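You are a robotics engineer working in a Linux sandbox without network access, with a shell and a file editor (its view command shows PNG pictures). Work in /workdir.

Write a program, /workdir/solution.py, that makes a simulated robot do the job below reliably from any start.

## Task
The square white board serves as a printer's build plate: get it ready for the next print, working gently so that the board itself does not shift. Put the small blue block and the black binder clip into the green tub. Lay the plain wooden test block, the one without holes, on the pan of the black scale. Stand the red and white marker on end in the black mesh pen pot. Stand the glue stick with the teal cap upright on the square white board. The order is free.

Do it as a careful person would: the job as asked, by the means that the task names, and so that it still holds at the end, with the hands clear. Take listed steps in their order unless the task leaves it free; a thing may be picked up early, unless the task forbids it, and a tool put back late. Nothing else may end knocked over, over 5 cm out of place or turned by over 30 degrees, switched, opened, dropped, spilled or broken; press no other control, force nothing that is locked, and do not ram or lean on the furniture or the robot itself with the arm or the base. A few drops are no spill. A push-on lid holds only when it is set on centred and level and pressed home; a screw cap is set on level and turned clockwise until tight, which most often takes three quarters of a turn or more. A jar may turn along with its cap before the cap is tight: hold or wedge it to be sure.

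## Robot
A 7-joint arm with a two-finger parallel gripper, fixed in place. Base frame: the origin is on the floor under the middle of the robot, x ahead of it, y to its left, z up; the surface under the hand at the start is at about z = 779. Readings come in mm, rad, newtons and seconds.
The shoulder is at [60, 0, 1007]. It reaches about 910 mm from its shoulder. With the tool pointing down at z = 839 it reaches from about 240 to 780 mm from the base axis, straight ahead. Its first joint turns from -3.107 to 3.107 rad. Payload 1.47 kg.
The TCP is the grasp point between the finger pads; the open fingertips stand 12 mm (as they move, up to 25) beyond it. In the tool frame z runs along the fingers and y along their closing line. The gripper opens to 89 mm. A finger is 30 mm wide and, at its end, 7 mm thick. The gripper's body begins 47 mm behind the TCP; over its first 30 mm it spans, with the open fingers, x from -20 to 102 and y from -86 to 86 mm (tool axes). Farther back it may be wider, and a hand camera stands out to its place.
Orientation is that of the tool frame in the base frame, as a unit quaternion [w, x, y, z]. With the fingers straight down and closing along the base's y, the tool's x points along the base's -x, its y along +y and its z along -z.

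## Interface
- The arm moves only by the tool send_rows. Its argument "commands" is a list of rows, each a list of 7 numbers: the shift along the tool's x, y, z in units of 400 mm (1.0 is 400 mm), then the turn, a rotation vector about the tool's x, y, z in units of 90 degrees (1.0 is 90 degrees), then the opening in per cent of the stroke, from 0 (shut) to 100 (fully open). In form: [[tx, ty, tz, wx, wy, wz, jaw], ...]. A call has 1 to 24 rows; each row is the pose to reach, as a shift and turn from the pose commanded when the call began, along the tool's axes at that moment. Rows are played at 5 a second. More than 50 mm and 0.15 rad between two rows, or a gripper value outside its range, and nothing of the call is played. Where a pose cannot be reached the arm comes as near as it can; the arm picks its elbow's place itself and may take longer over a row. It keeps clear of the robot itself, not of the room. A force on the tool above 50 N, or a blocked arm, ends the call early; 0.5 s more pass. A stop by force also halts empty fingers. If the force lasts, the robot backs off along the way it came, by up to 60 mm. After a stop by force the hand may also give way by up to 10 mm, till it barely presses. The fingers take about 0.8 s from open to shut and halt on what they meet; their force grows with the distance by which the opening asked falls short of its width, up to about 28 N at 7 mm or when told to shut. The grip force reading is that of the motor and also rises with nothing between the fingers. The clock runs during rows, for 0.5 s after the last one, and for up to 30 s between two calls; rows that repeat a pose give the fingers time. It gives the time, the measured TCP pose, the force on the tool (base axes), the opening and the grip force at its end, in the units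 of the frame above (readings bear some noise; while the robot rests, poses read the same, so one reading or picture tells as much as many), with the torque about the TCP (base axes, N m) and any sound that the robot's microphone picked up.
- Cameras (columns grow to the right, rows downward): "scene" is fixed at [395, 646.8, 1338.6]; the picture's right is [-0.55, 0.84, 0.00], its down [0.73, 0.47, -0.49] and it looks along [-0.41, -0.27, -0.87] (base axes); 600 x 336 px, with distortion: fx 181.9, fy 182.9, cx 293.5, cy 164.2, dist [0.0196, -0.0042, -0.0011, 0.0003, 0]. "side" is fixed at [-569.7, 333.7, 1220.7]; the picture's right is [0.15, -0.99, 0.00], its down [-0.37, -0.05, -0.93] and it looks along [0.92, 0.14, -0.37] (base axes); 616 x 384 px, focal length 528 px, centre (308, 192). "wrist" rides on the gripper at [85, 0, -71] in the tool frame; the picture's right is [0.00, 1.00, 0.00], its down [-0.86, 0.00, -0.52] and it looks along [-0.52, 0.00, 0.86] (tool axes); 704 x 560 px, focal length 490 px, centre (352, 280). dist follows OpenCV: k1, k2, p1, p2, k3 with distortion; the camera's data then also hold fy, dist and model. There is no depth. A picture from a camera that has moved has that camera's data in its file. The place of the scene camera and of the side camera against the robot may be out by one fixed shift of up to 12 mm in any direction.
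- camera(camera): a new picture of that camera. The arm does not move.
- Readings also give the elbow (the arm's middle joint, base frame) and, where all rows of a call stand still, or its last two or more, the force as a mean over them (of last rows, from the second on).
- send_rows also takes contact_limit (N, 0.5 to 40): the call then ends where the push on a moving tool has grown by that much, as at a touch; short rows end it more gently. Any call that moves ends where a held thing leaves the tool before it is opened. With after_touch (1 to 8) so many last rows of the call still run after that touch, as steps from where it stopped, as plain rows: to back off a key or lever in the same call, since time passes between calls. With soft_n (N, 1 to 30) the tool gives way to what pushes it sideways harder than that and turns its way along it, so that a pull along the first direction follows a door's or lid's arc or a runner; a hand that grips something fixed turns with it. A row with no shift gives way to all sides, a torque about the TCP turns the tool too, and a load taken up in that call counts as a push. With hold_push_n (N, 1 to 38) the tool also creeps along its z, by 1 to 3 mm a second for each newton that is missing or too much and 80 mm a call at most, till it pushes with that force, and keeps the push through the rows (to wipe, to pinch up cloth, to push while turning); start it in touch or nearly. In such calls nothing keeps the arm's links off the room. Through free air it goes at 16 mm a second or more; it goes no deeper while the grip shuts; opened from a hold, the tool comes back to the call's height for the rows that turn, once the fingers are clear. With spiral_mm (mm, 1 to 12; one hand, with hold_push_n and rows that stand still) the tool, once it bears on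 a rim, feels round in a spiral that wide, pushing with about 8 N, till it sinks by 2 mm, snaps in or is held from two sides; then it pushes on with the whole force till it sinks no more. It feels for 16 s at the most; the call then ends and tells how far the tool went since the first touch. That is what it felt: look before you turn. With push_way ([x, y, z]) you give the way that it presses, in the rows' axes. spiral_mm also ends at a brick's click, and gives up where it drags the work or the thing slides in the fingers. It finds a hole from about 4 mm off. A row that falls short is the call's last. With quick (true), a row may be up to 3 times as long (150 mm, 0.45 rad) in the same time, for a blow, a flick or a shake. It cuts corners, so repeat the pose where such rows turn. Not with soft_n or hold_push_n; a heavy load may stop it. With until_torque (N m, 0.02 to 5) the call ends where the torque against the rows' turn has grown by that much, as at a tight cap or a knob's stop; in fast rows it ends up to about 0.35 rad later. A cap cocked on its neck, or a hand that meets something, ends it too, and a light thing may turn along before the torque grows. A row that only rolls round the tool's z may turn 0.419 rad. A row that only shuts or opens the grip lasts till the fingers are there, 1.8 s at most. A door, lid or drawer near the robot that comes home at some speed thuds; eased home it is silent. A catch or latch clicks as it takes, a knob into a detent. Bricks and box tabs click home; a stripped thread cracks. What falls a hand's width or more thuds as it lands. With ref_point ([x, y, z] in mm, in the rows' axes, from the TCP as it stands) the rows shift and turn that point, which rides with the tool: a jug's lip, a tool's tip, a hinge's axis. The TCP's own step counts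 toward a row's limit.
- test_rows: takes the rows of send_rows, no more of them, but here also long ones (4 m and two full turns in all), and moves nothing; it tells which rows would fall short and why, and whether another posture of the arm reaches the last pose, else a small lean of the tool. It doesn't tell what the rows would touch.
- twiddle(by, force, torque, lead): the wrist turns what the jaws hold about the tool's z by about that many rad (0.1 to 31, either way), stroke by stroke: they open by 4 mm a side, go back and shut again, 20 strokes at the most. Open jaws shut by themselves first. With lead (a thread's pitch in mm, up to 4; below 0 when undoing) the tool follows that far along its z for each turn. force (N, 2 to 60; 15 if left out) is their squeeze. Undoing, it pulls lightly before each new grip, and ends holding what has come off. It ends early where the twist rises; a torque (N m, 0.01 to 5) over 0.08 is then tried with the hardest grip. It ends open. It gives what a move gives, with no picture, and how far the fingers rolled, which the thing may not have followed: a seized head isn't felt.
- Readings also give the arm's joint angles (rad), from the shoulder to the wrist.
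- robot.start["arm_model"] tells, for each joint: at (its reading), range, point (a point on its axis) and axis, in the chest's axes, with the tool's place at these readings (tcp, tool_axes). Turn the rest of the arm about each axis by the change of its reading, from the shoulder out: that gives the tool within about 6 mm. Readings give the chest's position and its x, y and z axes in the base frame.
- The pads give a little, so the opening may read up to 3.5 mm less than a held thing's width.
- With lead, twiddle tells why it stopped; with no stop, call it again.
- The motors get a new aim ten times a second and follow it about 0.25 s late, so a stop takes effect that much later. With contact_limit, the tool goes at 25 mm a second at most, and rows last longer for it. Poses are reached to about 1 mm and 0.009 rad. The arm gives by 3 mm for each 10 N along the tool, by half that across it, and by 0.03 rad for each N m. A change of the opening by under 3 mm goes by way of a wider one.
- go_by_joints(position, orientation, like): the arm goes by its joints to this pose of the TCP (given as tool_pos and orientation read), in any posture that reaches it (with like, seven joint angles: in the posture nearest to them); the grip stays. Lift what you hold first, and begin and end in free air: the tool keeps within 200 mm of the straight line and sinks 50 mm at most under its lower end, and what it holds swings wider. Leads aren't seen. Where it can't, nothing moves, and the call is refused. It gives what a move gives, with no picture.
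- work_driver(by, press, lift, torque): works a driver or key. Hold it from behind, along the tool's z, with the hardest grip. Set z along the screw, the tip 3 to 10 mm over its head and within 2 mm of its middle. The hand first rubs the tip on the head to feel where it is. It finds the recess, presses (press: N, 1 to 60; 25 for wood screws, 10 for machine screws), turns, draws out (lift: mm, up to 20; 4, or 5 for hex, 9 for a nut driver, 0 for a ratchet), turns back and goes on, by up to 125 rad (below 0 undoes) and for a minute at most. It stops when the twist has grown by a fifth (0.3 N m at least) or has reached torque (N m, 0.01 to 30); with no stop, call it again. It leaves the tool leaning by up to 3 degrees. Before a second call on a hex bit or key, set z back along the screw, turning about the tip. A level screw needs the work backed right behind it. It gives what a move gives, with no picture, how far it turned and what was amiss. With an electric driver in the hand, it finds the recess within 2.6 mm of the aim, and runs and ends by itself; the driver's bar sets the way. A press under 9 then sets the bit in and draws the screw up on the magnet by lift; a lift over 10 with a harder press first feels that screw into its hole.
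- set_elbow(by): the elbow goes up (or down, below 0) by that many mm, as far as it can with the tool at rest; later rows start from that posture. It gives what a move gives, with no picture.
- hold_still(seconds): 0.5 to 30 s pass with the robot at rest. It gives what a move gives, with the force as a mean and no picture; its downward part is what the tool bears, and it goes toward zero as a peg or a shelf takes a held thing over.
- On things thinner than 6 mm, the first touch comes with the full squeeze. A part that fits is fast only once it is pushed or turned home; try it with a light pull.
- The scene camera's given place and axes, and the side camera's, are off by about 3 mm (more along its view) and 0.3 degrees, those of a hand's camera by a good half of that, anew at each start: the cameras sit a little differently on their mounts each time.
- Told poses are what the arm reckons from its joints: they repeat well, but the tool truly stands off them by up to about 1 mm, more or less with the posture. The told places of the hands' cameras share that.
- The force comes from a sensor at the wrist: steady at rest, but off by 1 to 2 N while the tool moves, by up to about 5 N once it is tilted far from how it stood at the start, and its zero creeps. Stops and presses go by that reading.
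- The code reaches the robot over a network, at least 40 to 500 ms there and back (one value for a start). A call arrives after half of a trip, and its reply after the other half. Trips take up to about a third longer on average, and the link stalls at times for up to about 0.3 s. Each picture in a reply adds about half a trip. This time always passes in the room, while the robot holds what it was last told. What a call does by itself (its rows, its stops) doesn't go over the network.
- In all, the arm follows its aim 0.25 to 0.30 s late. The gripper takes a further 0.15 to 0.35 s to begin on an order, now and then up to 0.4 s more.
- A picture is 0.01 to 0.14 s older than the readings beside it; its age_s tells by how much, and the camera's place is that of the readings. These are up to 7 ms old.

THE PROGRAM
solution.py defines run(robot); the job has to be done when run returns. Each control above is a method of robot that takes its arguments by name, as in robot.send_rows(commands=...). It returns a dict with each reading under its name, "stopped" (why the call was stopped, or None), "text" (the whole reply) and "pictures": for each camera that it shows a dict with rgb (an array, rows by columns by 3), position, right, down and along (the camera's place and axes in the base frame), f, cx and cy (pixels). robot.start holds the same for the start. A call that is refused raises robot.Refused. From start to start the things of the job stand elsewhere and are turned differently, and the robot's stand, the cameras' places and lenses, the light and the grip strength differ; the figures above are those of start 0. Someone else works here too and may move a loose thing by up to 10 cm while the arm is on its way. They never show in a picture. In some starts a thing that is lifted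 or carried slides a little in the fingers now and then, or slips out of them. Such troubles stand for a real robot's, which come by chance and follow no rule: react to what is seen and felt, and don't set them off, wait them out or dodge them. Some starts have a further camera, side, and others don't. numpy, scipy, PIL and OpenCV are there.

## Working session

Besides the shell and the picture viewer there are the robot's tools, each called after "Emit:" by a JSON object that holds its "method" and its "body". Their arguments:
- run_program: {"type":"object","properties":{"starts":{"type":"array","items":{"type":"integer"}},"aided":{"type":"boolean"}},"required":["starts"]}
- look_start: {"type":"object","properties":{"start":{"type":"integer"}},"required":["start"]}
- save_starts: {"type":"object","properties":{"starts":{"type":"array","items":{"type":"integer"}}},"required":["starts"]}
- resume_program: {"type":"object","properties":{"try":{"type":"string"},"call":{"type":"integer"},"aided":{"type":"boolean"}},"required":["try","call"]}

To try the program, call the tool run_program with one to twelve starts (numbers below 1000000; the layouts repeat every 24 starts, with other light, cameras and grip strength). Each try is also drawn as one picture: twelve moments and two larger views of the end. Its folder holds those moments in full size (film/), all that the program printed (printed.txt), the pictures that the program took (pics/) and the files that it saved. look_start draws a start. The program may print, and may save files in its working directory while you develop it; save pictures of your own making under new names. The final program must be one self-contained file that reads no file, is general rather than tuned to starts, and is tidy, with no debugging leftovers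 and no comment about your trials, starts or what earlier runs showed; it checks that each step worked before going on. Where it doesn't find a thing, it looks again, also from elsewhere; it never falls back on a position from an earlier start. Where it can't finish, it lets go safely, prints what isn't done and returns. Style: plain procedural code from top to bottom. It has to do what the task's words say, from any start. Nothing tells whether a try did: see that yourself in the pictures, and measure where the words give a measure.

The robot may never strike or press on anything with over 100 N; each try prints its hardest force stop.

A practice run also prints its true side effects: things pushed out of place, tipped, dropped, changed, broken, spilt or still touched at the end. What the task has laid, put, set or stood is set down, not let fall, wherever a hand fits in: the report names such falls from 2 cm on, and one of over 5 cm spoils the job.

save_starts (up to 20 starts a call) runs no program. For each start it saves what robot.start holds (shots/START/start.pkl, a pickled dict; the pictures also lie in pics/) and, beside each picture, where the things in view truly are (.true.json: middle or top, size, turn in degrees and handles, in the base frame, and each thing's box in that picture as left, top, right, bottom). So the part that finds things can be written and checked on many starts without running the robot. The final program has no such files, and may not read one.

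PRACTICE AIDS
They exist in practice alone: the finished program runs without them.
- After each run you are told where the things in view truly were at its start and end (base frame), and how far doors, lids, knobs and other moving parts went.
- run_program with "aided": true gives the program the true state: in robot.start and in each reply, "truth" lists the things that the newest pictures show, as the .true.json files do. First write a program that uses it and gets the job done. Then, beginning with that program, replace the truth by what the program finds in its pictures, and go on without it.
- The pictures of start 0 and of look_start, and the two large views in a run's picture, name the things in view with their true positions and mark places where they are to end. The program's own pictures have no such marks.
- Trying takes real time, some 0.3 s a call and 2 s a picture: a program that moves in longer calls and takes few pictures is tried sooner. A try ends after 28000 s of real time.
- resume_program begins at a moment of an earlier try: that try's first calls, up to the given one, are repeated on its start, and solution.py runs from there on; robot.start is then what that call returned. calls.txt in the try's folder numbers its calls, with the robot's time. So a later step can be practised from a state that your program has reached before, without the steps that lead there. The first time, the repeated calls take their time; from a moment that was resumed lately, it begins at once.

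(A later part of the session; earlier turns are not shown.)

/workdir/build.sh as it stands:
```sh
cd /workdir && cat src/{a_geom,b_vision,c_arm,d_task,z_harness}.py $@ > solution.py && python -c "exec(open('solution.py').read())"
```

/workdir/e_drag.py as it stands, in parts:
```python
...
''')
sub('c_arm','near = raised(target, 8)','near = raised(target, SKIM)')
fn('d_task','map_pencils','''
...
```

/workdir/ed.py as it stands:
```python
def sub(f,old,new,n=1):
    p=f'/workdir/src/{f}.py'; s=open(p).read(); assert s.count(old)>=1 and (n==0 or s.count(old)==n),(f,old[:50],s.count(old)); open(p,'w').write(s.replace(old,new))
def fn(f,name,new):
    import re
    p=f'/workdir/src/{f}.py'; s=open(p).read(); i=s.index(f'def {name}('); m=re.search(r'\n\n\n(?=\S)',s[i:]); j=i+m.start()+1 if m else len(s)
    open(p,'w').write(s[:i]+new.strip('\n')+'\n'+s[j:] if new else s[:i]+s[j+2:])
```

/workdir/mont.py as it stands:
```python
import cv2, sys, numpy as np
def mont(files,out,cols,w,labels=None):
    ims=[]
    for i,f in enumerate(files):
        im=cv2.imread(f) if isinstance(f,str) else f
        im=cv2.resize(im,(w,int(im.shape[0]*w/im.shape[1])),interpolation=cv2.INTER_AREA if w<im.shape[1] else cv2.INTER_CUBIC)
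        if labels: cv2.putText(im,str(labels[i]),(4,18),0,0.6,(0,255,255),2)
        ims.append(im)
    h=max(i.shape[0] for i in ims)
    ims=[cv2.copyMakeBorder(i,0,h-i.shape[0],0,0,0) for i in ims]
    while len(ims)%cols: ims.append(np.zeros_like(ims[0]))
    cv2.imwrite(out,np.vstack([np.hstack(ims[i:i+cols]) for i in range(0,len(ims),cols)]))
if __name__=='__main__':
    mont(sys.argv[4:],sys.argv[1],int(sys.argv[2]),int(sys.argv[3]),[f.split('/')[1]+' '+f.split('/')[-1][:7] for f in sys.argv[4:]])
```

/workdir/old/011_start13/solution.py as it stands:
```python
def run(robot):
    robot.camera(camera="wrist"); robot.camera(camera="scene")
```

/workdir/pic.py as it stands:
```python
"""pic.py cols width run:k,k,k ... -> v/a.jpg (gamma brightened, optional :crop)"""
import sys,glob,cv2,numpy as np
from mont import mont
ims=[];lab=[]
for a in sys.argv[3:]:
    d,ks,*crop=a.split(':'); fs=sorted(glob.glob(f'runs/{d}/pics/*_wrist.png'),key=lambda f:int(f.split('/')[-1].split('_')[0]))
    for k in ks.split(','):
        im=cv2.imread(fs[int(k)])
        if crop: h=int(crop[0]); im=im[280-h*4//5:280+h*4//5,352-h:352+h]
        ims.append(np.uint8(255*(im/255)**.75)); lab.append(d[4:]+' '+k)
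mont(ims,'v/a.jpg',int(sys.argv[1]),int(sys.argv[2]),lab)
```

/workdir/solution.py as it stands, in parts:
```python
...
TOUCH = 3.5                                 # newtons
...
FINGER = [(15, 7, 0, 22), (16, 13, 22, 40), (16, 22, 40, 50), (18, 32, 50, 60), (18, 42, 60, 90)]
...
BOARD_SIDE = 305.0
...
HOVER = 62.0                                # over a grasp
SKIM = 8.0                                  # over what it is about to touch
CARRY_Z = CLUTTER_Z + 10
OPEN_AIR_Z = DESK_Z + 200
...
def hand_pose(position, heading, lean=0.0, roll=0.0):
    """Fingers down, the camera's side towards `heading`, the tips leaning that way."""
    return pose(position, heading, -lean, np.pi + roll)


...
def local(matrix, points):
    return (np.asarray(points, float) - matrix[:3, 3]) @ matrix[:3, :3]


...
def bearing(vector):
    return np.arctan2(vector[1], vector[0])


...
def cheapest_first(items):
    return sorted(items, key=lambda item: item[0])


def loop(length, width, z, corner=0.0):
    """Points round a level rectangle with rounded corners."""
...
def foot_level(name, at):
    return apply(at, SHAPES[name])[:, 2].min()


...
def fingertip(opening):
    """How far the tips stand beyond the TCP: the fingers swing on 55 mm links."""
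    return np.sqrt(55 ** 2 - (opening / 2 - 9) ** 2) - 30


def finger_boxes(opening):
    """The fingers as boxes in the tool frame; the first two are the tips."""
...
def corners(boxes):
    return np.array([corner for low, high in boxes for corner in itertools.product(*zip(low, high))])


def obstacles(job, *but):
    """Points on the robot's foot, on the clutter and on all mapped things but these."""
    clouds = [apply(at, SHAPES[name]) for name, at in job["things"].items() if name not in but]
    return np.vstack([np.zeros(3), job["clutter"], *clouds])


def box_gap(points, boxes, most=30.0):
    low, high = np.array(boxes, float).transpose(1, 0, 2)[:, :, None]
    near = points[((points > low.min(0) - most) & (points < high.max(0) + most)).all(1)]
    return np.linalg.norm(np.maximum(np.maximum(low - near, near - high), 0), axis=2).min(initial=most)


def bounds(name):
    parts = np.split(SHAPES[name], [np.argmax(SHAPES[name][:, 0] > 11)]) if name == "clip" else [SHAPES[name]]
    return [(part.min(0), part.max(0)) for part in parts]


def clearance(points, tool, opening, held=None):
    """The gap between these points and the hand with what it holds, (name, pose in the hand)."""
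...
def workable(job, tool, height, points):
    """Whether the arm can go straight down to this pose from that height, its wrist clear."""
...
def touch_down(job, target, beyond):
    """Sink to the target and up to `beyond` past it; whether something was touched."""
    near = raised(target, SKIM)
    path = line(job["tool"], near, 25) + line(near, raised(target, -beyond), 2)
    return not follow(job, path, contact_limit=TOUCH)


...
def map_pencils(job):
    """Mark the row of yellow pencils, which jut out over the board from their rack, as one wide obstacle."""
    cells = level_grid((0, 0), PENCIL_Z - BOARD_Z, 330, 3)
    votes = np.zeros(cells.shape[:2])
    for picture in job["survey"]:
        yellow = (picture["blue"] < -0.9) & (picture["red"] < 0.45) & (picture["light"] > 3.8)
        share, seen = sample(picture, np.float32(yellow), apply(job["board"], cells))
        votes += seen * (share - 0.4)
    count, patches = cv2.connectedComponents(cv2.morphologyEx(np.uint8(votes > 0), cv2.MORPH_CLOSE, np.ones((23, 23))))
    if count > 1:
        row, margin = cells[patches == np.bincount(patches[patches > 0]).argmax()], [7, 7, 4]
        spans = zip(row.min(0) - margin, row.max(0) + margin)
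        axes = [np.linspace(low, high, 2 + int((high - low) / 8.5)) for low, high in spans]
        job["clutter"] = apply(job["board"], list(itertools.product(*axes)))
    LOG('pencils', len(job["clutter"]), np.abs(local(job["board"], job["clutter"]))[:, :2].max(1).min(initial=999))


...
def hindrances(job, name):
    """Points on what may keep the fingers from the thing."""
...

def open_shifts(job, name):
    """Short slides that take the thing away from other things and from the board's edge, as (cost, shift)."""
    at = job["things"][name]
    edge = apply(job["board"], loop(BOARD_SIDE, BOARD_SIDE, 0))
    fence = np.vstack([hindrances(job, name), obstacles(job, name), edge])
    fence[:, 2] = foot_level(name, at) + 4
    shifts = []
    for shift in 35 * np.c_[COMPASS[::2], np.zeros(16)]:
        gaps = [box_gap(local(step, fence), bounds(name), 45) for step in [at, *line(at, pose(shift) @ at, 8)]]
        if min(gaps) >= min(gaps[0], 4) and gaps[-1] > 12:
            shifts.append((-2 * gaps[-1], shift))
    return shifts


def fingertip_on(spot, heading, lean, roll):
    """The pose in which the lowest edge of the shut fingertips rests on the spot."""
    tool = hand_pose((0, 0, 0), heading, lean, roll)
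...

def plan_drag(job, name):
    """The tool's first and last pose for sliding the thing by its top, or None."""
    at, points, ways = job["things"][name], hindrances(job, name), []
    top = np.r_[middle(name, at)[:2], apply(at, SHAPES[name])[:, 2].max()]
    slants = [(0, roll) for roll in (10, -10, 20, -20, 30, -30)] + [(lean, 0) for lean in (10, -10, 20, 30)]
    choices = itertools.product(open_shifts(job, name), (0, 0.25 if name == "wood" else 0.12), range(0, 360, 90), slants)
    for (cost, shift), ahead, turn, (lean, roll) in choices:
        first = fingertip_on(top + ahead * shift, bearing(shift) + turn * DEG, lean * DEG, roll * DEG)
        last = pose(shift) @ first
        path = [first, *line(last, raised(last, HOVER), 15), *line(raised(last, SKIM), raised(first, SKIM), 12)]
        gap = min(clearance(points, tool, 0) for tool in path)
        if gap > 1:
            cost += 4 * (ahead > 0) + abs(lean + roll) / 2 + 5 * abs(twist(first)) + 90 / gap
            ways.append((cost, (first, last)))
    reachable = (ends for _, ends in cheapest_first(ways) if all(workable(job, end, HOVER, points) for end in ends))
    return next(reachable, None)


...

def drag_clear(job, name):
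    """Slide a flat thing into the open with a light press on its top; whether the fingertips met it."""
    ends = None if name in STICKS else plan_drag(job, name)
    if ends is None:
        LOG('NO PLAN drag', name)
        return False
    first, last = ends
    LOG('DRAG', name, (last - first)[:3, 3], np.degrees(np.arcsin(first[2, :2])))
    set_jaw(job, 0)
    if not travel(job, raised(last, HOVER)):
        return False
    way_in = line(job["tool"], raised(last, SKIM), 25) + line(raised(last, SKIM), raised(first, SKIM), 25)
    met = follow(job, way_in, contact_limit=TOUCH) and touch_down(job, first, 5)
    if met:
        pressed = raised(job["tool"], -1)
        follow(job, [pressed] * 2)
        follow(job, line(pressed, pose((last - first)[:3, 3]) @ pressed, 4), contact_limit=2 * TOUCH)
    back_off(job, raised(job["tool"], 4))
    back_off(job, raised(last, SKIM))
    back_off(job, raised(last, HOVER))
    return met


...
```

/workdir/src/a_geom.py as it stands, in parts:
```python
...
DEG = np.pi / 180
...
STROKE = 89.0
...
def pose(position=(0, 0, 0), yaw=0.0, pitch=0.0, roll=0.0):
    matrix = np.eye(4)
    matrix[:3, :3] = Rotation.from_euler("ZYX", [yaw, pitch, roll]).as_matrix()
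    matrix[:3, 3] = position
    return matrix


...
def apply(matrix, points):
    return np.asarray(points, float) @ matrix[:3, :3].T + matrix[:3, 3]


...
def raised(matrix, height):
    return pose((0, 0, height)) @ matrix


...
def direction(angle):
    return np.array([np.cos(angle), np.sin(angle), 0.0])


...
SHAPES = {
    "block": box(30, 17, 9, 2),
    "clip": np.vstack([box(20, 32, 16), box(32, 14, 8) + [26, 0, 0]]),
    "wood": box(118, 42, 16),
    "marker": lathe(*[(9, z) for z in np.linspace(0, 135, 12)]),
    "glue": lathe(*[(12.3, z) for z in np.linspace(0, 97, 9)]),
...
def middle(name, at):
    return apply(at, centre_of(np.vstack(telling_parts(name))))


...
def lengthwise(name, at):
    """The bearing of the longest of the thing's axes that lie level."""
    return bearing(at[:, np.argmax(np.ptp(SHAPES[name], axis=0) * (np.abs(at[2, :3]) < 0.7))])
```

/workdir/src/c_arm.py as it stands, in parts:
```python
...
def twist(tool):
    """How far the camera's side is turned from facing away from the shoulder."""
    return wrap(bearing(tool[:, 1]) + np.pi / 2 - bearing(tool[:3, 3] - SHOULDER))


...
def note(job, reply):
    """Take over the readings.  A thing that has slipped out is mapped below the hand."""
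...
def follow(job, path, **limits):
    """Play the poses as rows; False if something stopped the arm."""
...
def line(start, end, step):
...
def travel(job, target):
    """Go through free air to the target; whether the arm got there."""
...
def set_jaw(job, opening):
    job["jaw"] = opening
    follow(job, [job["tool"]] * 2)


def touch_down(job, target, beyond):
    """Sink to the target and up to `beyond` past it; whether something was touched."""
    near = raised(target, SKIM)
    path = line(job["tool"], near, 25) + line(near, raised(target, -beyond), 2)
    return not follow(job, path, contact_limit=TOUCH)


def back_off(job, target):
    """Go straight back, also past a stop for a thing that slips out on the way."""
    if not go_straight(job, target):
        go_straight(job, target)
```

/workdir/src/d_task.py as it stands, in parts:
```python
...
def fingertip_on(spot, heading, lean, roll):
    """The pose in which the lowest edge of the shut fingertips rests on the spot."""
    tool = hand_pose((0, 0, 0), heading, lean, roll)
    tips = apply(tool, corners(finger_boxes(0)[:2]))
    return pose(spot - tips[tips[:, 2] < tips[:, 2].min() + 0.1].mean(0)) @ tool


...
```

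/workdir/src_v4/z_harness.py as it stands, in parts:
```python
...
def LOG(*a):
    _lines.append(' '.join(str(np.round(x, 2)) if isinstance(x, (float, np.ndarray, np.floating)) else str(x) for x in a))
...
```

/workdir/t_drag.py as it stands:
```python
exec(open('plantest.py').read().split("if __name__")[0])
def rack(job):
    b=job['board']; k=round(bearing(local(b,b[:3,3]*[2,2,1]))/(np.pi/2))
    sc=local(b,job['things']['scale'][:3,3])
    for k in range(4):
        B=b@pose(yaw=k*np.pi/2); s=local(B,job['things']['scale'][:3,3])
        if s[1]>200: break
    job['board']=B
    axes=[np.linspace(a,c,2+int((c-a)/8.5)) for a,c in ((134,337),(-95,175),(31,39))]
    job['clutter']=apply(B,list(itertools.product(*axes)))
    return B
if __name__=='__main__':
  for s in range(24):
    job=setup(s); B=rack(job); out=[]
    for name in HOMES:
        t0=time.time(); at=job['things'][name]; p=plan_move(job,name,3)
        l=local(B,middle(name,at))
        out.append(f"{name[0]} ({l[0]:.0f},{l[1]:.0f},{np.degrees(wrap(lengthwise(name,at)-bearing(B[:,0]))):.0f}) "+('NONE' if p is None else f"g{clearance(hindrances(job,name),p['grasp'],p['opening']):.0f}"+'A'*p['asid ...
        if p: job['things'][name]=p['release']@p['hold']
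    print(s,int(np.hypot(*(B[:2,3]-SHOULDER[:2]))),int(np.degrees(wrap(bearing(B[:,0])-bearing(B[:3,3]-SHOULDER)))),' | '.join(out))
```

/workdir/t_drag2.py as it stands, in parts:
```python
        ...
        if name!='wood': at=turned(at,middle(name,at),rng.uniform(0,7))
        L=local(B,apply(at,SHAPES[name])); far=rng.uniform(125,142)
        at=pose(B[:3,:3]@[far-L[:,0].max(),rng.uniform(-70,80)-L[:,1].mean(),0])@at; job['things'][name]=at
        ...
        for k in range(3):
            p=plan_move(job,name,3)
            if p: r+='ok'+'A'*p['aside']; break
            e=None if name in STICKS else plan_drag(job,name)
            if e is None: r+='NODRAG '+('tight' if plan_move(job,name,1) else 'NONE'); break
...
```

Emit:
{"method": "resume_program", "body": {"try": "runs/029_start233", "call": 227, "aided": true}}

```text
start 233: the program ran to its end; ended at 1000 s after 495 calls; force stops 0; side effects: none; picture: runs/031_start233/film.png
truly, at the start (base frame, mm): small block eraser middle [269.0, 537.0, 789.0], turned -45.0 degrees; small parts tub middle [6.0, 590.0, 787.0], turned 97.0 degrees; binder clip middle [343.0, 572.0, 793.0], turned 170.0 degrees; wooden stop block middle [403.0, 629.0, 793.0], turned -45.0 degrees; kitchen scale pan top [253.0, 805.0, 778.0], turned -45.0 degrees; marker pen middle [416.0, 425.0, 794.0], turned 11.0 degrees; pen pot top [484.0, 194.0, 783.0], turned 50.0 degrees; glue stick middle [665.0, 470.0, 827.0], turned -29.0 degrees; square work board middle [398.0, 538.0, 782.0], turned -44.0 degrees; pen pot middle [484.0, 194.0, 828.0], turned 50.0 degrees; sticky note middle [390.0, 529.0, 785.0], turned -39.0 degrees; steel ruler middle [229.0, 412.0, 780.0], turned -45.0 degrees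; thick cable connector middle [642.0, 255.0, 788.0], turned 72.0 degrees; thick black cable middle [505.0, 108.0, 753.0]; unsharpened pencil middle [614.0, 655.0, 820.0], turned -126.0 degrees; thin lead connector middle [722.0, 198.0, 784.0], turned 75.0 degrees
truly, at the end (base frame, mm): small block eraser middle [4.0, 619.0, 768.0], turned -83.0 degrees; small parts tub middle [6.0, 590.0, 787.0], turned 97.0 degrees; binder clip middle [7.0, 582.0, 772.0], turned 97.0 degrees; wooden stop block middle [254.0, 804.0, 786.0], turned -104.0 degrees; kitchen scale pan top [253.0, 805.0, 778.0], turned -45.0 degrees; marker pen middle [481.0, 186.0, 850.0], turned 85.0 degrees; pen pot top [484.0, 194.0, 783.0], turned 50.0 degrees; glue stick middle [394.0, 589.0, 833.0], turned -6.0 degrees; square work board middle [398.0, 538.0, 782.0], turned -44.0 degrees; sticky note middle [390.0, 529.0, 785.0], turned -39.0 degrees; unsharpened pencil middle [614.0, 655.0, 820.0], turned -126.0 degrees; unsharpened pencil middle [592.0, 681.0, 820.0], turned -126.0 degrees; unsharpened pencil middle [567.0, 702.0, 820.0], turned -126.0 degrees; unsharpened pencil middle [545.0, 723.0, 820.0], turned -126.0 degrees; unsharpened pencil middle [520.0, 742.0, 820.0], turned -126.0 degrees; sharpened pencil middle [494.0, 760.0, 820.0], turned -126.0 degrees
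truly, parts that move: sharpener rotor turns from 0 (shut) to 360 (open) degrees: -0 at the start, -0 to -0 on the way, -0 at the end; kitchen scale tare button slides from 0 (shut) to 2 (open) mm: -0 at the start, -0 to -0 on the way, -0 at the end
```

```bash
cd /workdir && python judge.py runs/031 1500; grep -n -A22 "DRAG" runs/031_start233/log.txt | cut -c1-190; grep "=====" -A2 runs/031_start233/log.txt | cut -c1-40 | tr '\n' ' '
```

```text
031_start233 ok 1000.1 150 pics ['trim [ 3.45 -0.12  2.08] 0.82 0.02'] err 1.1 
    found block [  5. 622. 790.] BIGERR [0.5, 2.7, 21.0] 0 hint | NOT CONFIRMED clip [644.26 726.39 793.  ] 0 | NOT CONFIRMED clip [ 30.98 589.85 793.  ] 1 | NOT CONFIRMED clip [446.08 173.74 793.  ] 0 | NO PLAN wood False 3 | NO PLAN wood True 3 | NOT CONFIRMED clip [643.44 725.71 793.  ] 0 | NOT CONFIRMED clip [ 15.02 589.94 793.  ] 2 | NO PLAN wood False 3 | NO PLAN wood True 3
294:DRAG wood [-24.75 -24.75   0.  ] [-0. 10.]
295-  #368 send_rows 2 t848.7 [411.3, 527.8, 982.7] o0.0 F[1.0, -1.3, 0.2] q[1.1, 0.2, -0.2, 2.2, -0.2, -0.2, 0.2]  
296-  #370 send_rows 20 t853.3 [445.8, 594.5, 887.5] o0.0 F[0.2, -1.0, 0.3] q[0.8, 0.8, 0.3, 1.2, -0.3, 1.0, -1.2]  
297-  #371 send_rows 5 t857.5 [471.1, 621.1, 833.9] o0.0 F[0.7, -0.9, 0.6] q[0.9, 1.1, 0.3, 0.9, -0.3, 1.1, -1.2]  
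298-  #372 send_rows 8 t859.8 [471.6, 619.9, 825.9] o0.0 F[0.4, -1.4, 1.3] q[0.9, 1.1, 0.3, 0.9, -0.4, 1.1, -1.2] stopped in row 8: the force on the tool changed by as much as was asked; the
299-  #373 send_rows 2 t860.8 [471.5, 620.2, 825.8] o0.0 F[0.5, -0.6, 2.5] q[0.9, 1.1, 0.3, 0.9, -0.4, 1.1, -1.2]  
300-  #374 send_rows 9 t863.2 [447.0, 595.1, 825.8] o0.0 F[0.6, 0.0, 3.2] q[0.8, 0.9, 0.3, 1.2, -0.4, 0.9, -1.2]  
301-      true wood [450, 599, 793, -45, 0]
302-  #375 send_rows 1 t864.0 [447.1, 594.7, 827.6] o0.0 F[0.1, -0.9, 0.3] q[0.8, 0.9, 0.3, 1.2, -0.4, 0.9, -1.2]  
303-  #376 send_rows 1 t864.8 [446.6, 595.2, 833.8] o0.0 F[0.3, -1.0, -0.2] q[0.8, 0.9, 0.3, 1.2, -0.4, 0.9, -1.2]  
304-  #377 send_rows 3 t866.0 [445.6, 595.5, 888.1] o0.0 F[0.4, -1.0, 0.4] q[0.8, 0.8, 0.3, 1.2, -0.3, 1.0, -1.2]  
305-===== wood
306-  #379 send_rows 15 t869.6 [226.6, 724.4, 1061.2] o88.8 F[0.7, -1.1, 0.3] q[1.2, 0.5, 0.3, 1.4, -0.2, 0.6, 0.1]  
307-  #380 camera pic116
308-  #382 send_rows 7 t872.6 [352.4, 711.1, 1066.0] o88.8 F[0.7, -0.5, 0.0] q[0.8, 0.8, 0.6, 0.9, 0.2, 1.0, -0.5]  
309-  #383 camera pic117
310-found scale [242. 791. 769.] err [1.8, -0.8, 0.0] 0 0.79 3
311-  #385 send_rows 9 t875.2 [456.1, 595.2, 989.0] o88.8 F[0.3, -0.8, 0.3] q[0.9, 0.5, 0.2, 1.6, -0.1, 0.6, 0.1]  
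312-  #386 camera pic118
313-  #388 send_rows 6 t877.4 [532.9, 554.0, 993.9] o88.8 F[0.2, -0.8, 0.0] q[0.4, 0.7, 0.5, 1.3, 0.3, 0.9, -0.5]  
314-  #389 camera pic119
315-found wood [451. 598. 793.] err [1.2, 0.3, 0.0] 0 0.71 4
316-wood cost 87.13 lean/roll [25.    4.53] 62.0
===== clip   #51 send_rows 24 t401.9 [40.7, 552.8,    #53 send_rows 3 t403.1 [10.2, 553.8, 9 -- ===== block   #189 send_rows 9 t605.0 [10.5, 554.1,    #190 camera pic58 -- ===== wood   #201 send_rows 9 t614.5 [228.7, 721.7,   #202 camera pic62 -- ===== marker   #219 send_rows 14 t635.2 [464.2, 186.4   #220 camera pic68 -- ===== clip   #231 send_rows 24 t647.1 [57.0, 552.7,   #233 send_rows 4 t648.5 [9.6, 554.2, 9 -- ===== wood   #351 send_rows 13 t829.1 [226.8, 726.4   #352 camera pic110 -- ===== wood   #379 send_rows 15 t869.6 [226.6, 724.4   #380 camera pic116 -- ===== glue   #416 send_rows 11 t916.6 [377.4, 502.8   #417 camera pic126 -- ===== final check   #443 send_rows 17 t954.3 [11.7, 556.1,   #444 camera pic133 
```

Emit:
{"method": "resume_program", "body": {"try": "runs/029_start234", "call": 80, "aided": true}}

```text
start 234: the program ran to its end; ended at 824 s after 519 calls; force stops 0; side effects: none; picture: runs/032_start234/film.png
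truly, at the start (base frame, mm): small block eraser middle [470.0, 290.0, 789.0], turned -90.0 degrees; small parts tub middle [422.0, 466.0, 787.0], turned 31.0 degrees; binder clip middle [628.0, 88.0, 793.0], turned -176.0 degrees; wooden stop block middle [630.0, 260.0, 793.0], turned -90.0 degrees; kitchen scale pan top [648.0, 490.0, 778.0], turned -90.0 degrees; marker pen middle [468.0, 84.0, 794.0], turned -165.0 degrees; pen pot top [471.0, -31.0, 783.0], turned -103.0 degrees; glue stick middle [627.0, -9.0, 827.0], turned 111.0 degrees; square work board middle [562.0, 199.0, 782.0], turned -89.0 degrees; pen pot middle [471.0, -31.0, 828.0], turned -103.0 degrees; steel ruler middle [353.0, 229.0, 780.0], turned -90.0 degrees; thick cable connector middle [534.0, -174.0, 788.0], turned 27.0 degrees; sticky note middle [550.0, 198.0, 785.0], turned -84.0 degrees; thick black cable middle [334.0, -181.0, 753.0]
truly, at the end (base frame, mm): small block eraser middle [410.0, 447.0, 768.0], turned -59.0 degrees; small parts tub middle [421.0, 465.0, 787.0], turned 31.0 degrees; binder clip middle [679.0, 162.0, 793.0], turned 153.0 degrees; wooden stop block middle [648.0, 488.0, 786.0], turned -106.0 degrees; kitchen scale pan top [648.0, 490.0, 778.0], turned -90.0 degrees; marker pen middle [465.0, -37.0, 850.0], turned 56.0 degrees; pen pot top [471.0, -31.0, 783.0], turned -103.0 degrees; glue stick middle [546.0, 256.0, 833.0], turned 140.0 degrees; square work board middle [561.0, 199.0, 782.0], turned -89.0 degrees; sticky note middle [550.0, 198.0, 785.0], turned -84.0 degrees; pen pot middle [471.0, -31.0, 828.0], turned -103.0 degrees; unsharpened pencil middle [798.0, 195.0, 820.0], turned -171.0 degrees; unsharpened pencil middle [797.0,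 129.0, 820.0], turned -171.0 degrees; unsharpened pencil middle [800.0, 163.0, 820.0], turned -171.0 degrees; unsharpened pencil middle [797.0, 226.0, 820.0], turned -171.0 degrees; unsharpened pencil middle [792.0, 257.0, 820.0], turned -171.0 degrees
truly, parts that move: kitchen scale tare button slides from 0 (shut) to 2 (open) mm: -0 at the start, -0 to -0 on the way, -0 at the end
Not done: the binder clip is not in the green tub
```

```bash
cd /workdir && python judge.py runs/032 1500; grep -n "DRAG\|pencils\|found clip\|true clip" runs/032_start234/log.txt | cut -c1-190; python pic.py 2 500 029_start234:24,25
```

```text
032_start234 FAIL ['clip'] 824.4 138 pics ['trim [-1.51 -0.98 -0.92] 0.74 0.04'] err 1.3 
    NO PLAN clip False 3 | NO PLAN clip True 3 | NO PLAN clip False 3 | NO PLAN clip True 3 | NO PLAN clip False 3 | NO PLAN clip True 3 | NO PLAN clip False 3 | NO PLAN clip True 3 | NO PLAN clip False 3 | NO PLAN clip True 3 | NO PLAN clip False 1 | NO PLAN clip True 1 | NO PLAN clip False 3 | NO PLAN clip True 3 | NO PLAN clip False 3 | NO PLAN clip True 3 | NO PLAN clip False 3 | NO PLAN clip True 3 | NO PLAN clip False 3 | NO PLAN clip True 3 | NO PLAN clip False 3 | NO PLAN clip True 3 | NO PLAN clip False 1 | NO PLAN clip True 1
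4:      true clip [683, 158, 793, 152, 0]
39:pencils 1768 131.0
41:found clip [691. 172. 793.] err [0.2, 0.2, 0.0] -2 hint
70:found clip [690. 173. 793.] err [-0.8, 1.5, 0.0] -2 0.93 1
223:found clip [689. 172. 793.] err [-1.5, 0.4, 0.0] -2 0.98 1
226:DRAG clip [-35.   0.   0.] [-10.   0.]
246:found clip [689. 174. 793.] err [-0.4, 1.1, 0.0] -2 0.86 1
249:DRAG clip [-35.   0.   0.] [-10.   0.]
269:found clip [688. 174. 793.] err [-1.4, 1.1, 0.0] -2 0.89 1
272:DRAG clip [-35.   0.   0.] [-10.   0.]
279:      true clip [681, 160, 793, 153, 0]
293:found clip [688. 174. 793.] err [-1.2, 0.6, 0.0] -3 0.86 1
389:found clip [688. 175. 793.] err [-0.3, 1.5, 0.0] -3 0.79 1
402:found clip [688. 172. 793.] err [-0.5, -1.1, 0.0] -3 0.93 1
405:DRAG clip [-35.   0.   0.] [-10.   0.]
425:found clip [688. 174. 793.] err [-0.6, 0.7, 0.0] -3 0.92 1
428:DRAG clip [-35.   0.   0.] [-10.   0.]
435:      true clip [680, 162, 793, 152, 0]
449:found clip [686. 175. 793.] err [-1.4, 0.0, 0.0] -2 0.95 1
452:DRAG clip [-35.   0.   0.] [-10.   0.]
474:found clip [687. 171. 793.] err [0.4, -4.0, 0.0] -3 1.01 1
```

View /workdir/v/a.jpg

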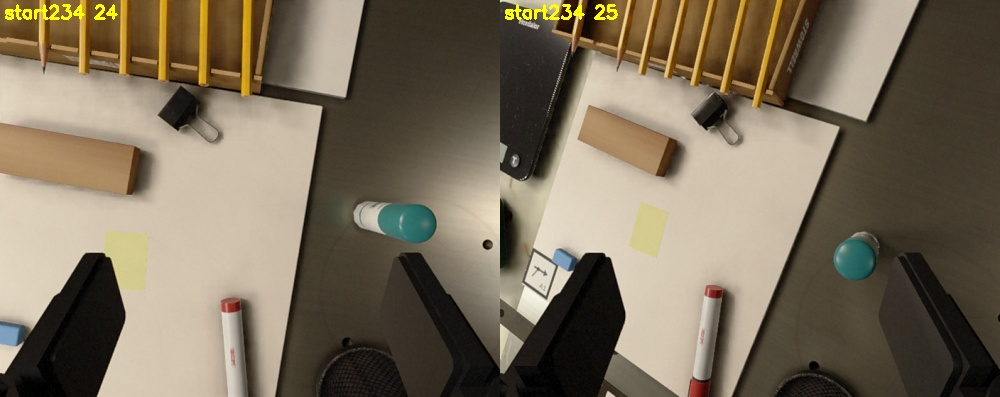

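```bash
cd /workdir && grep -A9 "DRAG" runs/032_start234/log.txt | sed 's/ q\[[^]]*\]//' | cut -c1-150 | head -45
```

```text
DRAG clip [-35.   0.   0.] [-10.   0.]
  #209 send_rows 2 t414.6 [687.7, 82.5, 994.4] o0.0 F[-0.3, 0.0, 0.3]  
  #211 send_rows 12 t417.7 [638.4, 171.8, 889.6] o0.0 F[-0.1, 0.2, -0.1]  
  #212 send_rows 5 t421.8 [674.7, 171.3, 834.4] o0.0 F[-0.1, 0.2, -0.2]  
  #213 send_rows 8 t424.5 [674.9, 171.7, 825.3] o0.0 F[-0.5, 0.0, 0.4] stopped in row 8: the force on the tool changed by as much as was asked; the co
  #214 send_rows 2 t425.5 [675.2, 171.8, 825.2] o0.0 F[-0.3, 0.2, 2.0]  
  #215 send_rows 9 t427.9 [639.5, 172.9, 823.6] o0.0 F[0.0, 0.2, 0.0]  
  #216 send_rows 1 t428.7 [640.0, 171.9, 827.2] o0.0 F[0.4, 0.6, -0.1]  
  #217 send_rows 1 t429.5 [639.3, 171.8, 835.8] o0.0 F[-0.5, 0.1, -0.3]  
  #218 send_rows 3 t430.6 [639.2, 171.8, 888.6] o0.0 F[-0.4, 0.3, -0.3]  
--
DRAG clip [-35.   0.   0.] [-10.   0.]
  #231 send_rows 2 t447.7 [686.5, 81.8, 993.9] o0.0 F[0.0, 0.0, 0.2]  
  #233 send_rows 12 t450.8 [639.5, 173.1, 889.0] o0.0 F[-0.1, 0.2, 0.3]  
  #234 send_rows 5 t454.9 [673.9, 174.1, 836.0] o0.0 F[-0.4, 0.2, -0.1]  
  #235 send_rows 8 t457.3 [675.8, 173.8, 825.8] o0.0 F[-0.3, 0.1, 0.2] stopped in row 8: the force on the tool changed by as much as was asked; the co
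  #236 send_rows 2 t458.3 [676.0, 173.8, 825.8] o0.0 F[-0.4, 0.1, 2.0]  
  #237 send_rows 9 t460.7 [639.6, 173.8, 824.2] o0.0 F[-0.2, 0.1, -0.3]  
  #238 send_rows 1 t461.4 [639.9, 173.9, 828.2] o0.0 F[-0.3, 0.3, -0.2]  
  #239 send_rows 1 t462.2 [639.3, 173.8, 834.8] o0.0 F[-0.1, 0.4, 0.0]  
  #240 send_rows 3 t463.4 [639.9, 173.0, 888.7] o0.0 F[0.1, 0.2, -0.4]  
--
DRAG clip [-35.   0.   0.] [-10.   0.]
  #253 send_rows 2 t482.9 [686.9, 83.1, 993.5] o0.0 F[0.2, 0.4, 0.1]  
  #255 send_rows 12 t486.0 [638.5, 173.6, 889.8] o0.0 F[0.0, 0.3, 0.1]  
  #256 send_rows 5 t490.1 [673.3, 173.8, 835.5] o0.0 F[0.1, 0.4, 0.2]  
  #257 send_rows 8 t492.5 [673.5, 173.6, 825.3] o0.0 F[-0.5, 0.0, 1.0] stopped in row 8: the force on the tool changed by as much as was asked; the co
  #258 send_rows 2 t493.5 [673.6, 173.6, 825.2] o0.0 F[-0.4, 0.0, 2.3]  
  #259 send_rows 9 t495.9 [638.1, 173.2, 823.0] o0.0 F[-0.1, 0.3, 0.0]  
      true clip [681, 160, 793, 153, 0]
  #260 send_rows 1 t496.7 [637.9, 173.1, 827.6] o0.0 F[-0.2, 0.2, 0.1]  
  #261 send_rows 1 t497.5 [639.4, 173.8, 835.7] o0.0 F[-0.1, 0.4, -0.2]  
--
DRAG clip [-35.   0.   0.] [-10.   0.]
  #389 send_rows 2 t650.0 [686.9, 84.4, 993.6] o0.0 F[0.0, 0.2, 0.2]  
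  #391 send_rows 12 t653.1 [638.2, 172.5, 889.0] o0.0 F[0.1, 0.2, 0.1]  
  #392 send_rows 5 t657.2 [673.6, 172.5, 835.8] o0.0 F[-0.1, 0.3, 0.4]  
  #393 send_rows 8 t659.7 [674.0, 172.1, 824.9] o0.0 F[-0.3, 0.1, 0.4] stopped in row 8: the force on the tool changed by as much as was asked; the co
  #394 send_rows 2 t660.6 [674.3, 172.2, 824.8] o0.0 F[-0.1, 0.2, 2.2]  
  #395 send_rows 9 t663.0 [637.9, 171.7, 823.0] o0.0 F[-0.2, 0.3, -0.1]  
  #396 send_rows 1 t663.8 [638.1, 171.6, 827.5] o0.0 F[0.0, 0.3, -0.1]  
  #397 send_rows 1 t664.6 [638.2, 172.7, 834.6] o0.0 F[-0.3, 0.3, -0.1]  
  #398 send_rows 3 t665.8 [639.0, 171.9, 889.3] o0.0 F[0.1, 0.2, -0.4]  
--
DRAG clip [-35.   0.   0.] [-10.   0.]
```

```bash
cd /workdir && cat > src/z_exp.py <<'EOF'
def mk(robot):
    job = {"robot": robot, "arm": {key: np.array(value) for key, value in robot.start["arm_model"].items()}, "chest": np.array(robot.start["chest position"]),
           "white": np.full(3, 200.0), "trim": np.zeros(3), "things": {}, "clutter": np.empty((0, 3)), "blocked": [], "held": None, "jaw": STROKE}
    note(job, robot.start); job['things'] = dict(_T['things']); job['board'] = _T['board']; return job
def _run(robot):
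    job = mk(robot)
    for name, ang, turn, lean, roll, press in EXPS:
        at = _T['things'][name]; job['things'] = dict(_T['things'])
        top = np.r_[middle(name, at)[:2], apply(at, SHAPES[name])[:, 2].max()]
        ang = ang * DEG + lengthwise(name, at)
        hs = [ang + turn * DEG, ang + turn * DEG + np.pi]
        opts = [fingertip_on(top, hs[0], lean * DEG, roll * DEG), fingertip_on(top, hs[1], -lean * DEG, -roll * DEG)]
        first = min(opts, key=lambda t: abs(twist(t)))
        set_jaw(job, 0)
        if not travel(job, raised(first, 40)): LOG('EXP unreachable'); continue
        touch_down(job, first, 5); dz = job['tool'][2, 3] - first[2, 3]
        p = raised(job['tool'], -press); follow(job, [p] * 2); out = [np.round(_calls[-1]['contact_force'][2], 1).item()]
        for a, b in ((0, 4), (4, 10), (10, 20)):
            follow(job, line(pose(a * direction(ang)) @ p, pose(b * direction(ang)) @ p, 3))
            F = np.array(_calls[-1]['contact_force']); out.append((round(float((middle(name, _T['things'][name]) - middle(name, at)) @ direction(ang))), round(float(F @ direction(ang)), 1), float(F[2]), _calls[-1]['truth'].get(name, {}).get('tilt')))
        LOG('EXP', name, round((ang - lengthwise(name, at)) / DEG), turn, lean, roll, press, 'dz', dz, out)
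        back_off(job, raised(job['tool'], 40))
EXPS = [('clip', 90, 0, -10, 0, 1), ('clip', -90, 0, 0, 0, 1), ('clip', 90, 90, 0, 0, 1), ('clip', -90, 90, 0, 10, 1), ('clip', 90, 90, 0, -10, 1), ('clip', -90, 0, 10, 0, 1),
        ('clip', 0, 90, 0, 10, 1), ('clip', 180, 90, 0, 10, 1), ('clip', 0, 0, -10, 0, 1), ('clip', 180, 0, -10, 0, 1), ('clip', 60, 0, -10, 0, 1), ('clip', -120, 0, -10, 0, 1), ('clip', 60, 0, -10, 0, 2),
        ('block', 90, 90, 0, 10, 1), ('block', -90, 90, 0, -10, 1), ('block', 90, 0, 10, 0, 1), ('block', -90, 0, -10, 0, 1), ('block', 0, 90, 0, 20, 1), ('block', 180, 0, 0, 0, 1),
        ('wood', 90, 0, 10, 0, 1), ('wood', -90, 0, -10, 0, 1)]
EOF
bash build.sh src/z_exp.py
```

```text
(no output)
```

Emit:
{"method": "run_program", "body": {"starts": [12], "aided": true}}

```text
start 12: the program ran to its end; ended at 297 s after 191 calls; force stops 0; side effects: none; picture: runs/033_start12/film.png
truly, at the start (base frame, mm): small block eraser middle [470.0, 290.0, 789.0], turned -90.0 degrees; small parts tub middle [369.0, 497.0, 787.0], turned -160.0 degrees; binder clip middle [439.0, 206.0, 793.0], turned 129.0 degrees; wooden stop block middle [630.0, 260.0, 793.0], turned -90.0 degrees; kitchen scale pan top [648.0, 490.0, 778.0], turned -90.0 degrees; marker pen middle [508.0, 100.0, 794.0], turned 34.0 degrees; pen pot top [316.0, -71.0, 783.0], turned 139.0 degrees; glue stick middle [671.0, -87.0, 827.0], turned 78.0 degrees; square work board middle [562.0, 199.0, 782.0], turned -89.0 degrees; pen pot middle [316.0, -71.0, 828.0], turned 139.0 degrees; thick cable connector middle [534.0, -174.0, 788.0], turned 27.0 degrees; sticky note middle [550.0, 198.0, 785.0], turned -84.0 degrees; steel ruler middle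 [353.0, 229.0, 780.0], turned -90.0 degrees; thick black cable middle [333.0, -181.0, 753.0]; thin lead connector middle [551.0, -271.0, 784.0], turned 30.0 degrees; unsharpened pencil middle [797.0, 129.0, 820.0], turned -171.0 degrees
truly, at the end (base frame, mm): small block eraser middle [468.0, 291.0, 789.0], turned -89.0 degrees; small parts tub middle [369.0, 497.0, 787.0], turned -160.0 degrees; binder clip middle [480.0, 244.0, 793.0], turned 127.0 degrees; wooden stop block middle [620.0, 175.0, 793.0], turned -88.0 degrees; kitchen scale pan top [648.0, 490.0, 778.0], turned -90.0 degrees; marker pen middle [508.0, 101.0, 794.0], turned 34.0 degrees; pen pot top [316.0, -71.0, 783.0], turned 139.0 degrees; glue stick middle [671.0, -87.0, 827.0], turned 78.0 degrees; square work board middle [562.0, 200.0, 782.0], turned -89.0 degrees; sticky note middle [550.0, 199.0, 785.0], turned -84.0 degrees; unsharpened pencil middle [798.0, 195.0, 820.0], turned -172.0 degrees; unsharpened pencil middle [800.0, 163.0, 820.0], turned -172.0 degrees; unsharpened pencil middle [797.0, 129.0, 820.0], turned -172.0 degrees; unsharpened pencil middle [797.0, 226.0, 820.0], turned -172.0 degrees; unsharpened pencil middle [793.0, 257.0, 820.0], turned -172.0 degrees; pencil tray middle [790.0, 247.0, 802.0], turned -89.0 degrees
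truly, parts that move: kitchen scale tare button slides from 0 (shut) to 2 (open) mm: -0 at the start, -0 to -0 on the way, -0 at the end
```

```bash
cd /workdir && grep "EXP\|true board" runs/033_start12/log.txt
```

```text
      true board [562, 199, 782, -89, 0]
EXP clip 90 0 -10 0 1 dz -1.09 [2.5, (2, -2.2, 4.0, 0), (5, -3.2, 5.5, 0), (10, -0.8, 5.8, 7)]
EXP clip -90 0 0 0 1 dz -2.06 [2.5, (1, -0.9, 3.7, 0), (5, -0.4, 4.2, 0), (9, -2.1, 4.2, 0)]
EXP clip 90 90 0 0 1 dz 0.54 [2.2, (2, -3.1, 5.3, 0), (8, -3.8, 7.0, 0), (16, -3.7, 7.0, 0)]
EXP clip -90 90 0 10 1 dz -0.11 [2.6, (1, -2.3, 3.9, 0), (7, -2.9, 5.2, 0), (14, -4.0, 7.3, 0)]
EXP clip 90 90 0 -10 1 dz -0.01 [2.6, (3, -2.5, 4.4, 1), (8, -3.7, 6.3, 0), (16, -3.8, 8.5, 7)]
EXP clip -90 0 10 0 1 dz -1.09 [2.7, (1, -1.7, 3.6, 0), (5, -2.1, 3.9, 0), (10, -0.8, 4.3, 13)]
EXP clip 0 90 0 10 1 dz -1.11 [2.2, (0, 0.2, 1.9, 0), (0, -0.1, 0.1, 0), (0, 0.2, 0.1, 0)]
EXP clip 180 90 0 10 1 dz -4.61 [2.7, (3, -2.9, 5.6, 0), (9, -4.4, 7.8, 0), (19, -6.2, 12.0, 0)]
EXP clip 0 0 -10 0 1 dz -0.79 [2.5, (0, -1.3, 3.1, 0), (0, -1.0, 1.9, 0), (0, -0.2, 0.1, 0)]
EXP clip 180 0 -10 0 1 dz -3.59 [2.8, (4, -2.6, 5.2, 0), (9, -3.6, 6.9, 0), (18, -6.2, 11.2, 0)]
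EXP clip 60 0 -10 0 1 dz -1.59 [2.7, (0, -1.6, 3.8, 0), (0, -1.5, 3.0, 0), (0, -0.1, -0.2, 0)]
EXP clip -120 0 -10 0 1 dz -1.99 [2.4, (3, -2.3, 3.9, 0), (9, -3.0, 5.0, 0), (18, -4.4, 8.1, 0)]
EXP clip 60 0 -10 0 2 dz -1.09 [3.2, (0, -2.2, 6.3, 0), (0, -2.5, 6.2, 1), (0, -1.0, 3.3, 0)]
EXP block 90 90 0 10 1 dz -0.91 [2.4, (0, -5.8, 6.9, 0), (2, -5.2, 7.9, 10), (8, 1.5, 7.0, 53)]
EXP block -90 90 0 -10 1 dz -1.01 [2.6, (1, -2.7, 4.3, 8), (0, -0.3, -0.1, 0), (0, -0.3, -0.3, 0)]
EXP block 90 0 10 0 1 dz -0.49 [2.6, (0, -5.2, 7.6, 5), (8, 2.0, 2.8, 64), (9, -0.3, -0.1, 90)]
EXP block -90 0 -10 0 1 dz 7.51 [2.4, (1, -0.5, 4.0, 82), (5, -0.3, 8.3, 61), (12, -0.1, -0.3, 0)]
EXP block 0 90 0 20 1 dz -1.29 [2.4, (0, -3.3, 4.0, 0), (0, -4.4, 5.3, 0), (2, -0.4, 5.6, 19)]
EXP block 180 0 0 0 1 dz -0.46 [2.1, (1, -3.9, 5.8, 0), (1, -6.9, 8.5, 0), (2, -7.1, 9.3, 0)]
EXP wood 90 0 10 0 1 dz -4.69 [0.0, (11, -0.0, 0.0, 0), (11, -0.0, 0.0, 0), (11, 0.1, 0.1, 0)]
EXP wood -90 0 -10 0 1 dz -0.79 [1.9, (3, -1.4, 3.7, 0), (10, -1.3, 4.6, 0), (19, -2.3, 5.6, 0)]
```

```bash
cd /workdir && python - <<'EOF'
from ed import *
sub('a_geom','''SKIM = 8.0                                  # over what it is about to touch
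''','')
sub('c_arm','near = raised(target, SKIM)','near = raised(target, 8)')
sub('d_task','[7, 7, 4]','[5, 5, 4]')
sub('d_task','room=3','room=4')
fn('d_task','open_shifts','''
def open_shifts(job, name):
    """Short slides that take the thing away from other things and from the board's edge, as (cost, shift)."""
    at = job["things"][name]
    edge = apply(job["board"], loop(BOARD_SIDE, BOARD_SIDE, 0))
    fence = np.vstack([hindrances(job, name), obstacles(job, name), edge])
    fence[:, 2] = foot_level(name, at) + 4
    shifts = []
    # The clip's top slopes away towards its wires, the sticks would roll and the rubbery block would topple.
    for turn in {"wood": range(0, 360, 30), "clip": range(90, 271, 30)}.get(name, []):
        shift = 35 * direction(lengthwise(name, at) + turn * DEG)
        gaps = [box_gap(local(step, fence), bounds(name), 45) for step in [at, *line(at, pose(shift) @ at, 8)]]
        if min(gaps) >= min(gaps[0], 4) and gaps[-1] > 5:
            shifts.append((-2 * gaps[-1], shift))
    return shifts
''')
fn('d_task','fingertip_on','''
def way_in(first, last):
    """The way to a drag's first pose: down at its last one, where there is room, then low over the thing."""
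    stops = raised(last, HOVER), raised(last, 5), raised(first, 5)
    return line(stops[0], stops[1], 15) + line(stops[1], stops[2], 10) + line(stops[2], first, 2)
''')
fn('d_task','plan_drag','''
def plan_drag(job, name):
    """The tool's first and last pose for sliding the thing with the shut fingertips on its top, or None."""
    at, points, ways = job["things"][name], hindrances(job, name), []
    top = np.r_[middle(name, at)[:2], apply(at, SHAPES[name])[:, 2].max()]
    choices = itertools.product(open_shifts(job, name), (0, 4, 8), (-90, 90), range(-40, 41, 10))
    for (cost, shift), ahead, turn, roll in choices:
        edge = hand_pose(top + ahead * direction(bearing(shift)), bearing(shift) + turn * DEG, 0, roll * DEG)
        first = edge @ pose((0, -FINGER[0][1] * np.sign(roll), -fingertip(0)))
        last = pose(shift) @ first
        gap = min(clearance(points, tool, 0) for tool in way_in(first, last))
        if gap > 1:
            ways.append((cost + ahead + abs(roll) / 2 + 5 * abs(twist(first)) + 60 / gap, (first, last)))
    reachable = (ends for _, ends in cheapest_first(ways) if all(workable(job, end, HOVER, points) for end in ends))
    return next(reachable, None)
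''')
fn('d_task','drag_clear','''
def drag_clear(job, name):
    """Slide the thing into the open with a light press on its top; whether the fingertips got onto it."""
    ends = plan_drag(job, name)
    if ends is None:
        LOG('NO PLAN drag', name)
        return False
    first, last = ends
    LOG('DRAG', name, (last - first)[:3, 3], np.degrees(np.arcsin(first[2, :2])))
    set_jaw(job, 0)
    if not travel(job, raised(last, HOVER)):
        return False
    touched = not follow(job, way_in(first, last) + line(first, raised(first, -6), 2), contact_limit=TOUCH)
    on_top = touched and np.linalg.norm((job["tool"] - first)[:3, 3]) < 7
    if on_top:
        pressed = raised(job["tool"], -1.3)
        follow(job, [pressed, pressed, *line(pressed, pose((last - first)[:3, 3]) @ pressed, 4)], contact_limit=9)
    for stop in raised(job["tool"], 4), raised(last, 5), raised(last, HOVER):
        back_off(job, stop)
    return on_top
''')
EOF
bash build.sh; sed -i 's/plan_move(job,name,3)/plan_move(job,name,4)/; s/,SKIM)/,5)/; s/rng.uniform(125,142)/rng.uniform(125,148)/; s/for name in (.clip.,.block.,.wood.,.marker.):/for name in ("clip","clip","clip","wood"):/' t_drag2.py; sed -i 's/((134,337),(-95,175)/((136,337),(-93,175)/; s/plan_move(job,name,3)/plan_move(job,name,4)/' t_drag.py
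python - <<'EOF'
exec(open('solution.py').read())
for roll in (-20,0,20):
    e=hand_pose((0,0,0),.3,0,roll*DEG)@pose((0,-7*np.sign(roll),-fingertip(0)))
    print(apply(e,corners(finger_boxes(0)[:2]))[:,2].min())
EOF
export OMP_NUM_THREADS=1; python t_drag2.py 0 > v/o0.txt & python t_drag2.py 1 > v/o1.txt; wait; cat v/o0.txt v/o1.txt
```

```text
0.0
0.0
0.0
0 c 131/-113 D157[0, 0]g10 ok 4s | c 144/-1 ok 1s | c 142/-125 D145[0, 20]g2 ok 5s | w 147/-91 D179[0, 20]g8 ok 6s
2 c 145/173 NODRAG tight 3s | c 129/105 D-165[0, 0]g10 ok 4s | c 132/29 ok 1s | w 126/-91 D179[0, 0]g20 ok 4s
4 c 140/-156 NODRAG tight 4s | c 148/89 D179[0, 40]g2 ok 4s | c 140/-150 NODRAG tight 4s | w 134/-91 D179[0, 10]g11 ok 4s
6 c 137/112 D-158[0, -20]g9 ok 3s | c 145/18 ok 1s | c 138/-33 ok 1s | w 139/-91 D179[0, -20]g7 ok 4s
8 c 145/63 D-177[0, 0]g11 ok 3s | c 127/156 ok 1s | c 131/-138 ok 1s | w 126/-91 D179[0, 0]g19 ok 4s
10 c 135/-62 D178[0, 0]g14 ok 4s | c 126/-29 ok 1s | c 127/-42 ok 1s | w 132/-91 D179[0, 0]g14 ok 4s
12 c 147/-62 D178[0, 0]g10 ok 4s | c 139/-100 D170[0, 0]g8 ok 4s | c 147/35 okA 3s | w 135/-91 D179[0, 0]g11 ok 4s
14 c 147/-102 D168[0, 40]g2 ok 4s | c 136/163 ok 1s | c 135/174 ok 1s | w 141/-91 D179[0, 20]g9 ok 5s
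16 c 142/126 D-144[0, -30]g2 ok 4s | c 125/108 D-162[0, -10]g12 ok 4s | c 147/114 D-156[0, -40]g1 ok 3s | w 147/-91 D179[0, 20]g7 ok 5s
18 c 136/-117 D153[0, 0]g9 ok 3s | c 146/-125 NODRAG NONE 5s | c 135/129 D-141[0, 0]g6 ok 4s | w 126/-91 D179[0, 0]g19 ok 4s
20 c 126/-44 ok 1s | c 142/76 D166[0, 20]g5 ok 4s | c 127/83 D173[0, 10]g11 ok 4s | w 127/-91 D179[0, 10]g17 ok 4s
22 c 147/161 NODRAG NONE 5s | c 131/92 D-178[0, 20]g10 ok 4s | c 128/79 D169[0, 10]g10 ok 3s | w 138/-91 D179[0, 20]g8 ok 5s
1 c 147/-141 NODRAG NONE 6s | c 132/34 ok 2s | c 134/-14 ok 2s | w 126/-91 D179[0, -20]g20 ok 6s
3 c 133/-32 ok 1s | c 135/-126 D144[0, 0]g8 ok 4s | c 130/-86 D-176[0, 0]g10 ok 4s | w 142/-91 D179[0, 0]g8 ok 5s
5 c 148/-64 D176[0, 20]g8 ok 4s | c 137/32 ok 1s | c 147/165 NODRAG NONE 5s | w 128/-91 D179[0, 10]g16 ok 5s
7 c 139/136 D-134[0, -10]g3 ok 4s | c 137/-160 ok 1s | c 140/-151 NODRAG tight 4s | w 139/-91 D179[0, 0]g7 ok 4s
9 c 137/23 ok 1s | c 128/-12 ok 1s | c 143/-40 okA 3s | w 143/-91 D179[0, 0]g10 ok 4s
11 c 145/77 D167[0, 20]g3 ok 4s | c 136/36 ok 1s | c 140/47 okA 3s | w 144/-91 D179[0, 0]g10 ok 4s
13 c 140/-166 ok 1s | c 128/134 ok 1s | c 135/107 D-163[0, -10]g11 ok 4s | w 126/-91 D179[0, 10]g18 ok 5s
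15 c 144/107 D-163[0, -20]g3 ok 4s | c 131/3 ok 1s | c 144/-177 NODRAG tight 3s | w 144/-91 D179[0, 0]g10 ok 4s
17 c 132/4 ok 1s | c 134/-74 D166[0, 10]g8 ok 4s | c 135/-41 ok 1s | w 140/-91 D179[0, 10]g10 ok 5s
19 c 140/143 D-127[0, -30]g2 ok 3s | c 140/-160 ok 1s | c 138/-11 ok 1s | w 148/-91 D179[0, 0]g6 ok 4s
21 c 127/8 ok 1s | c 141/-149 NODRAG tight 3s | c 135/56 okA 3s | w 135/-91 D179[0, 0]g18 ok 5s
23 c 142/-56 D-176[0, 20]g10 ok 4s | c 133/147 ok 1s | c 132/49 ok 1s | w 132/-91 D179[0, 20]g14 ok 5s
```

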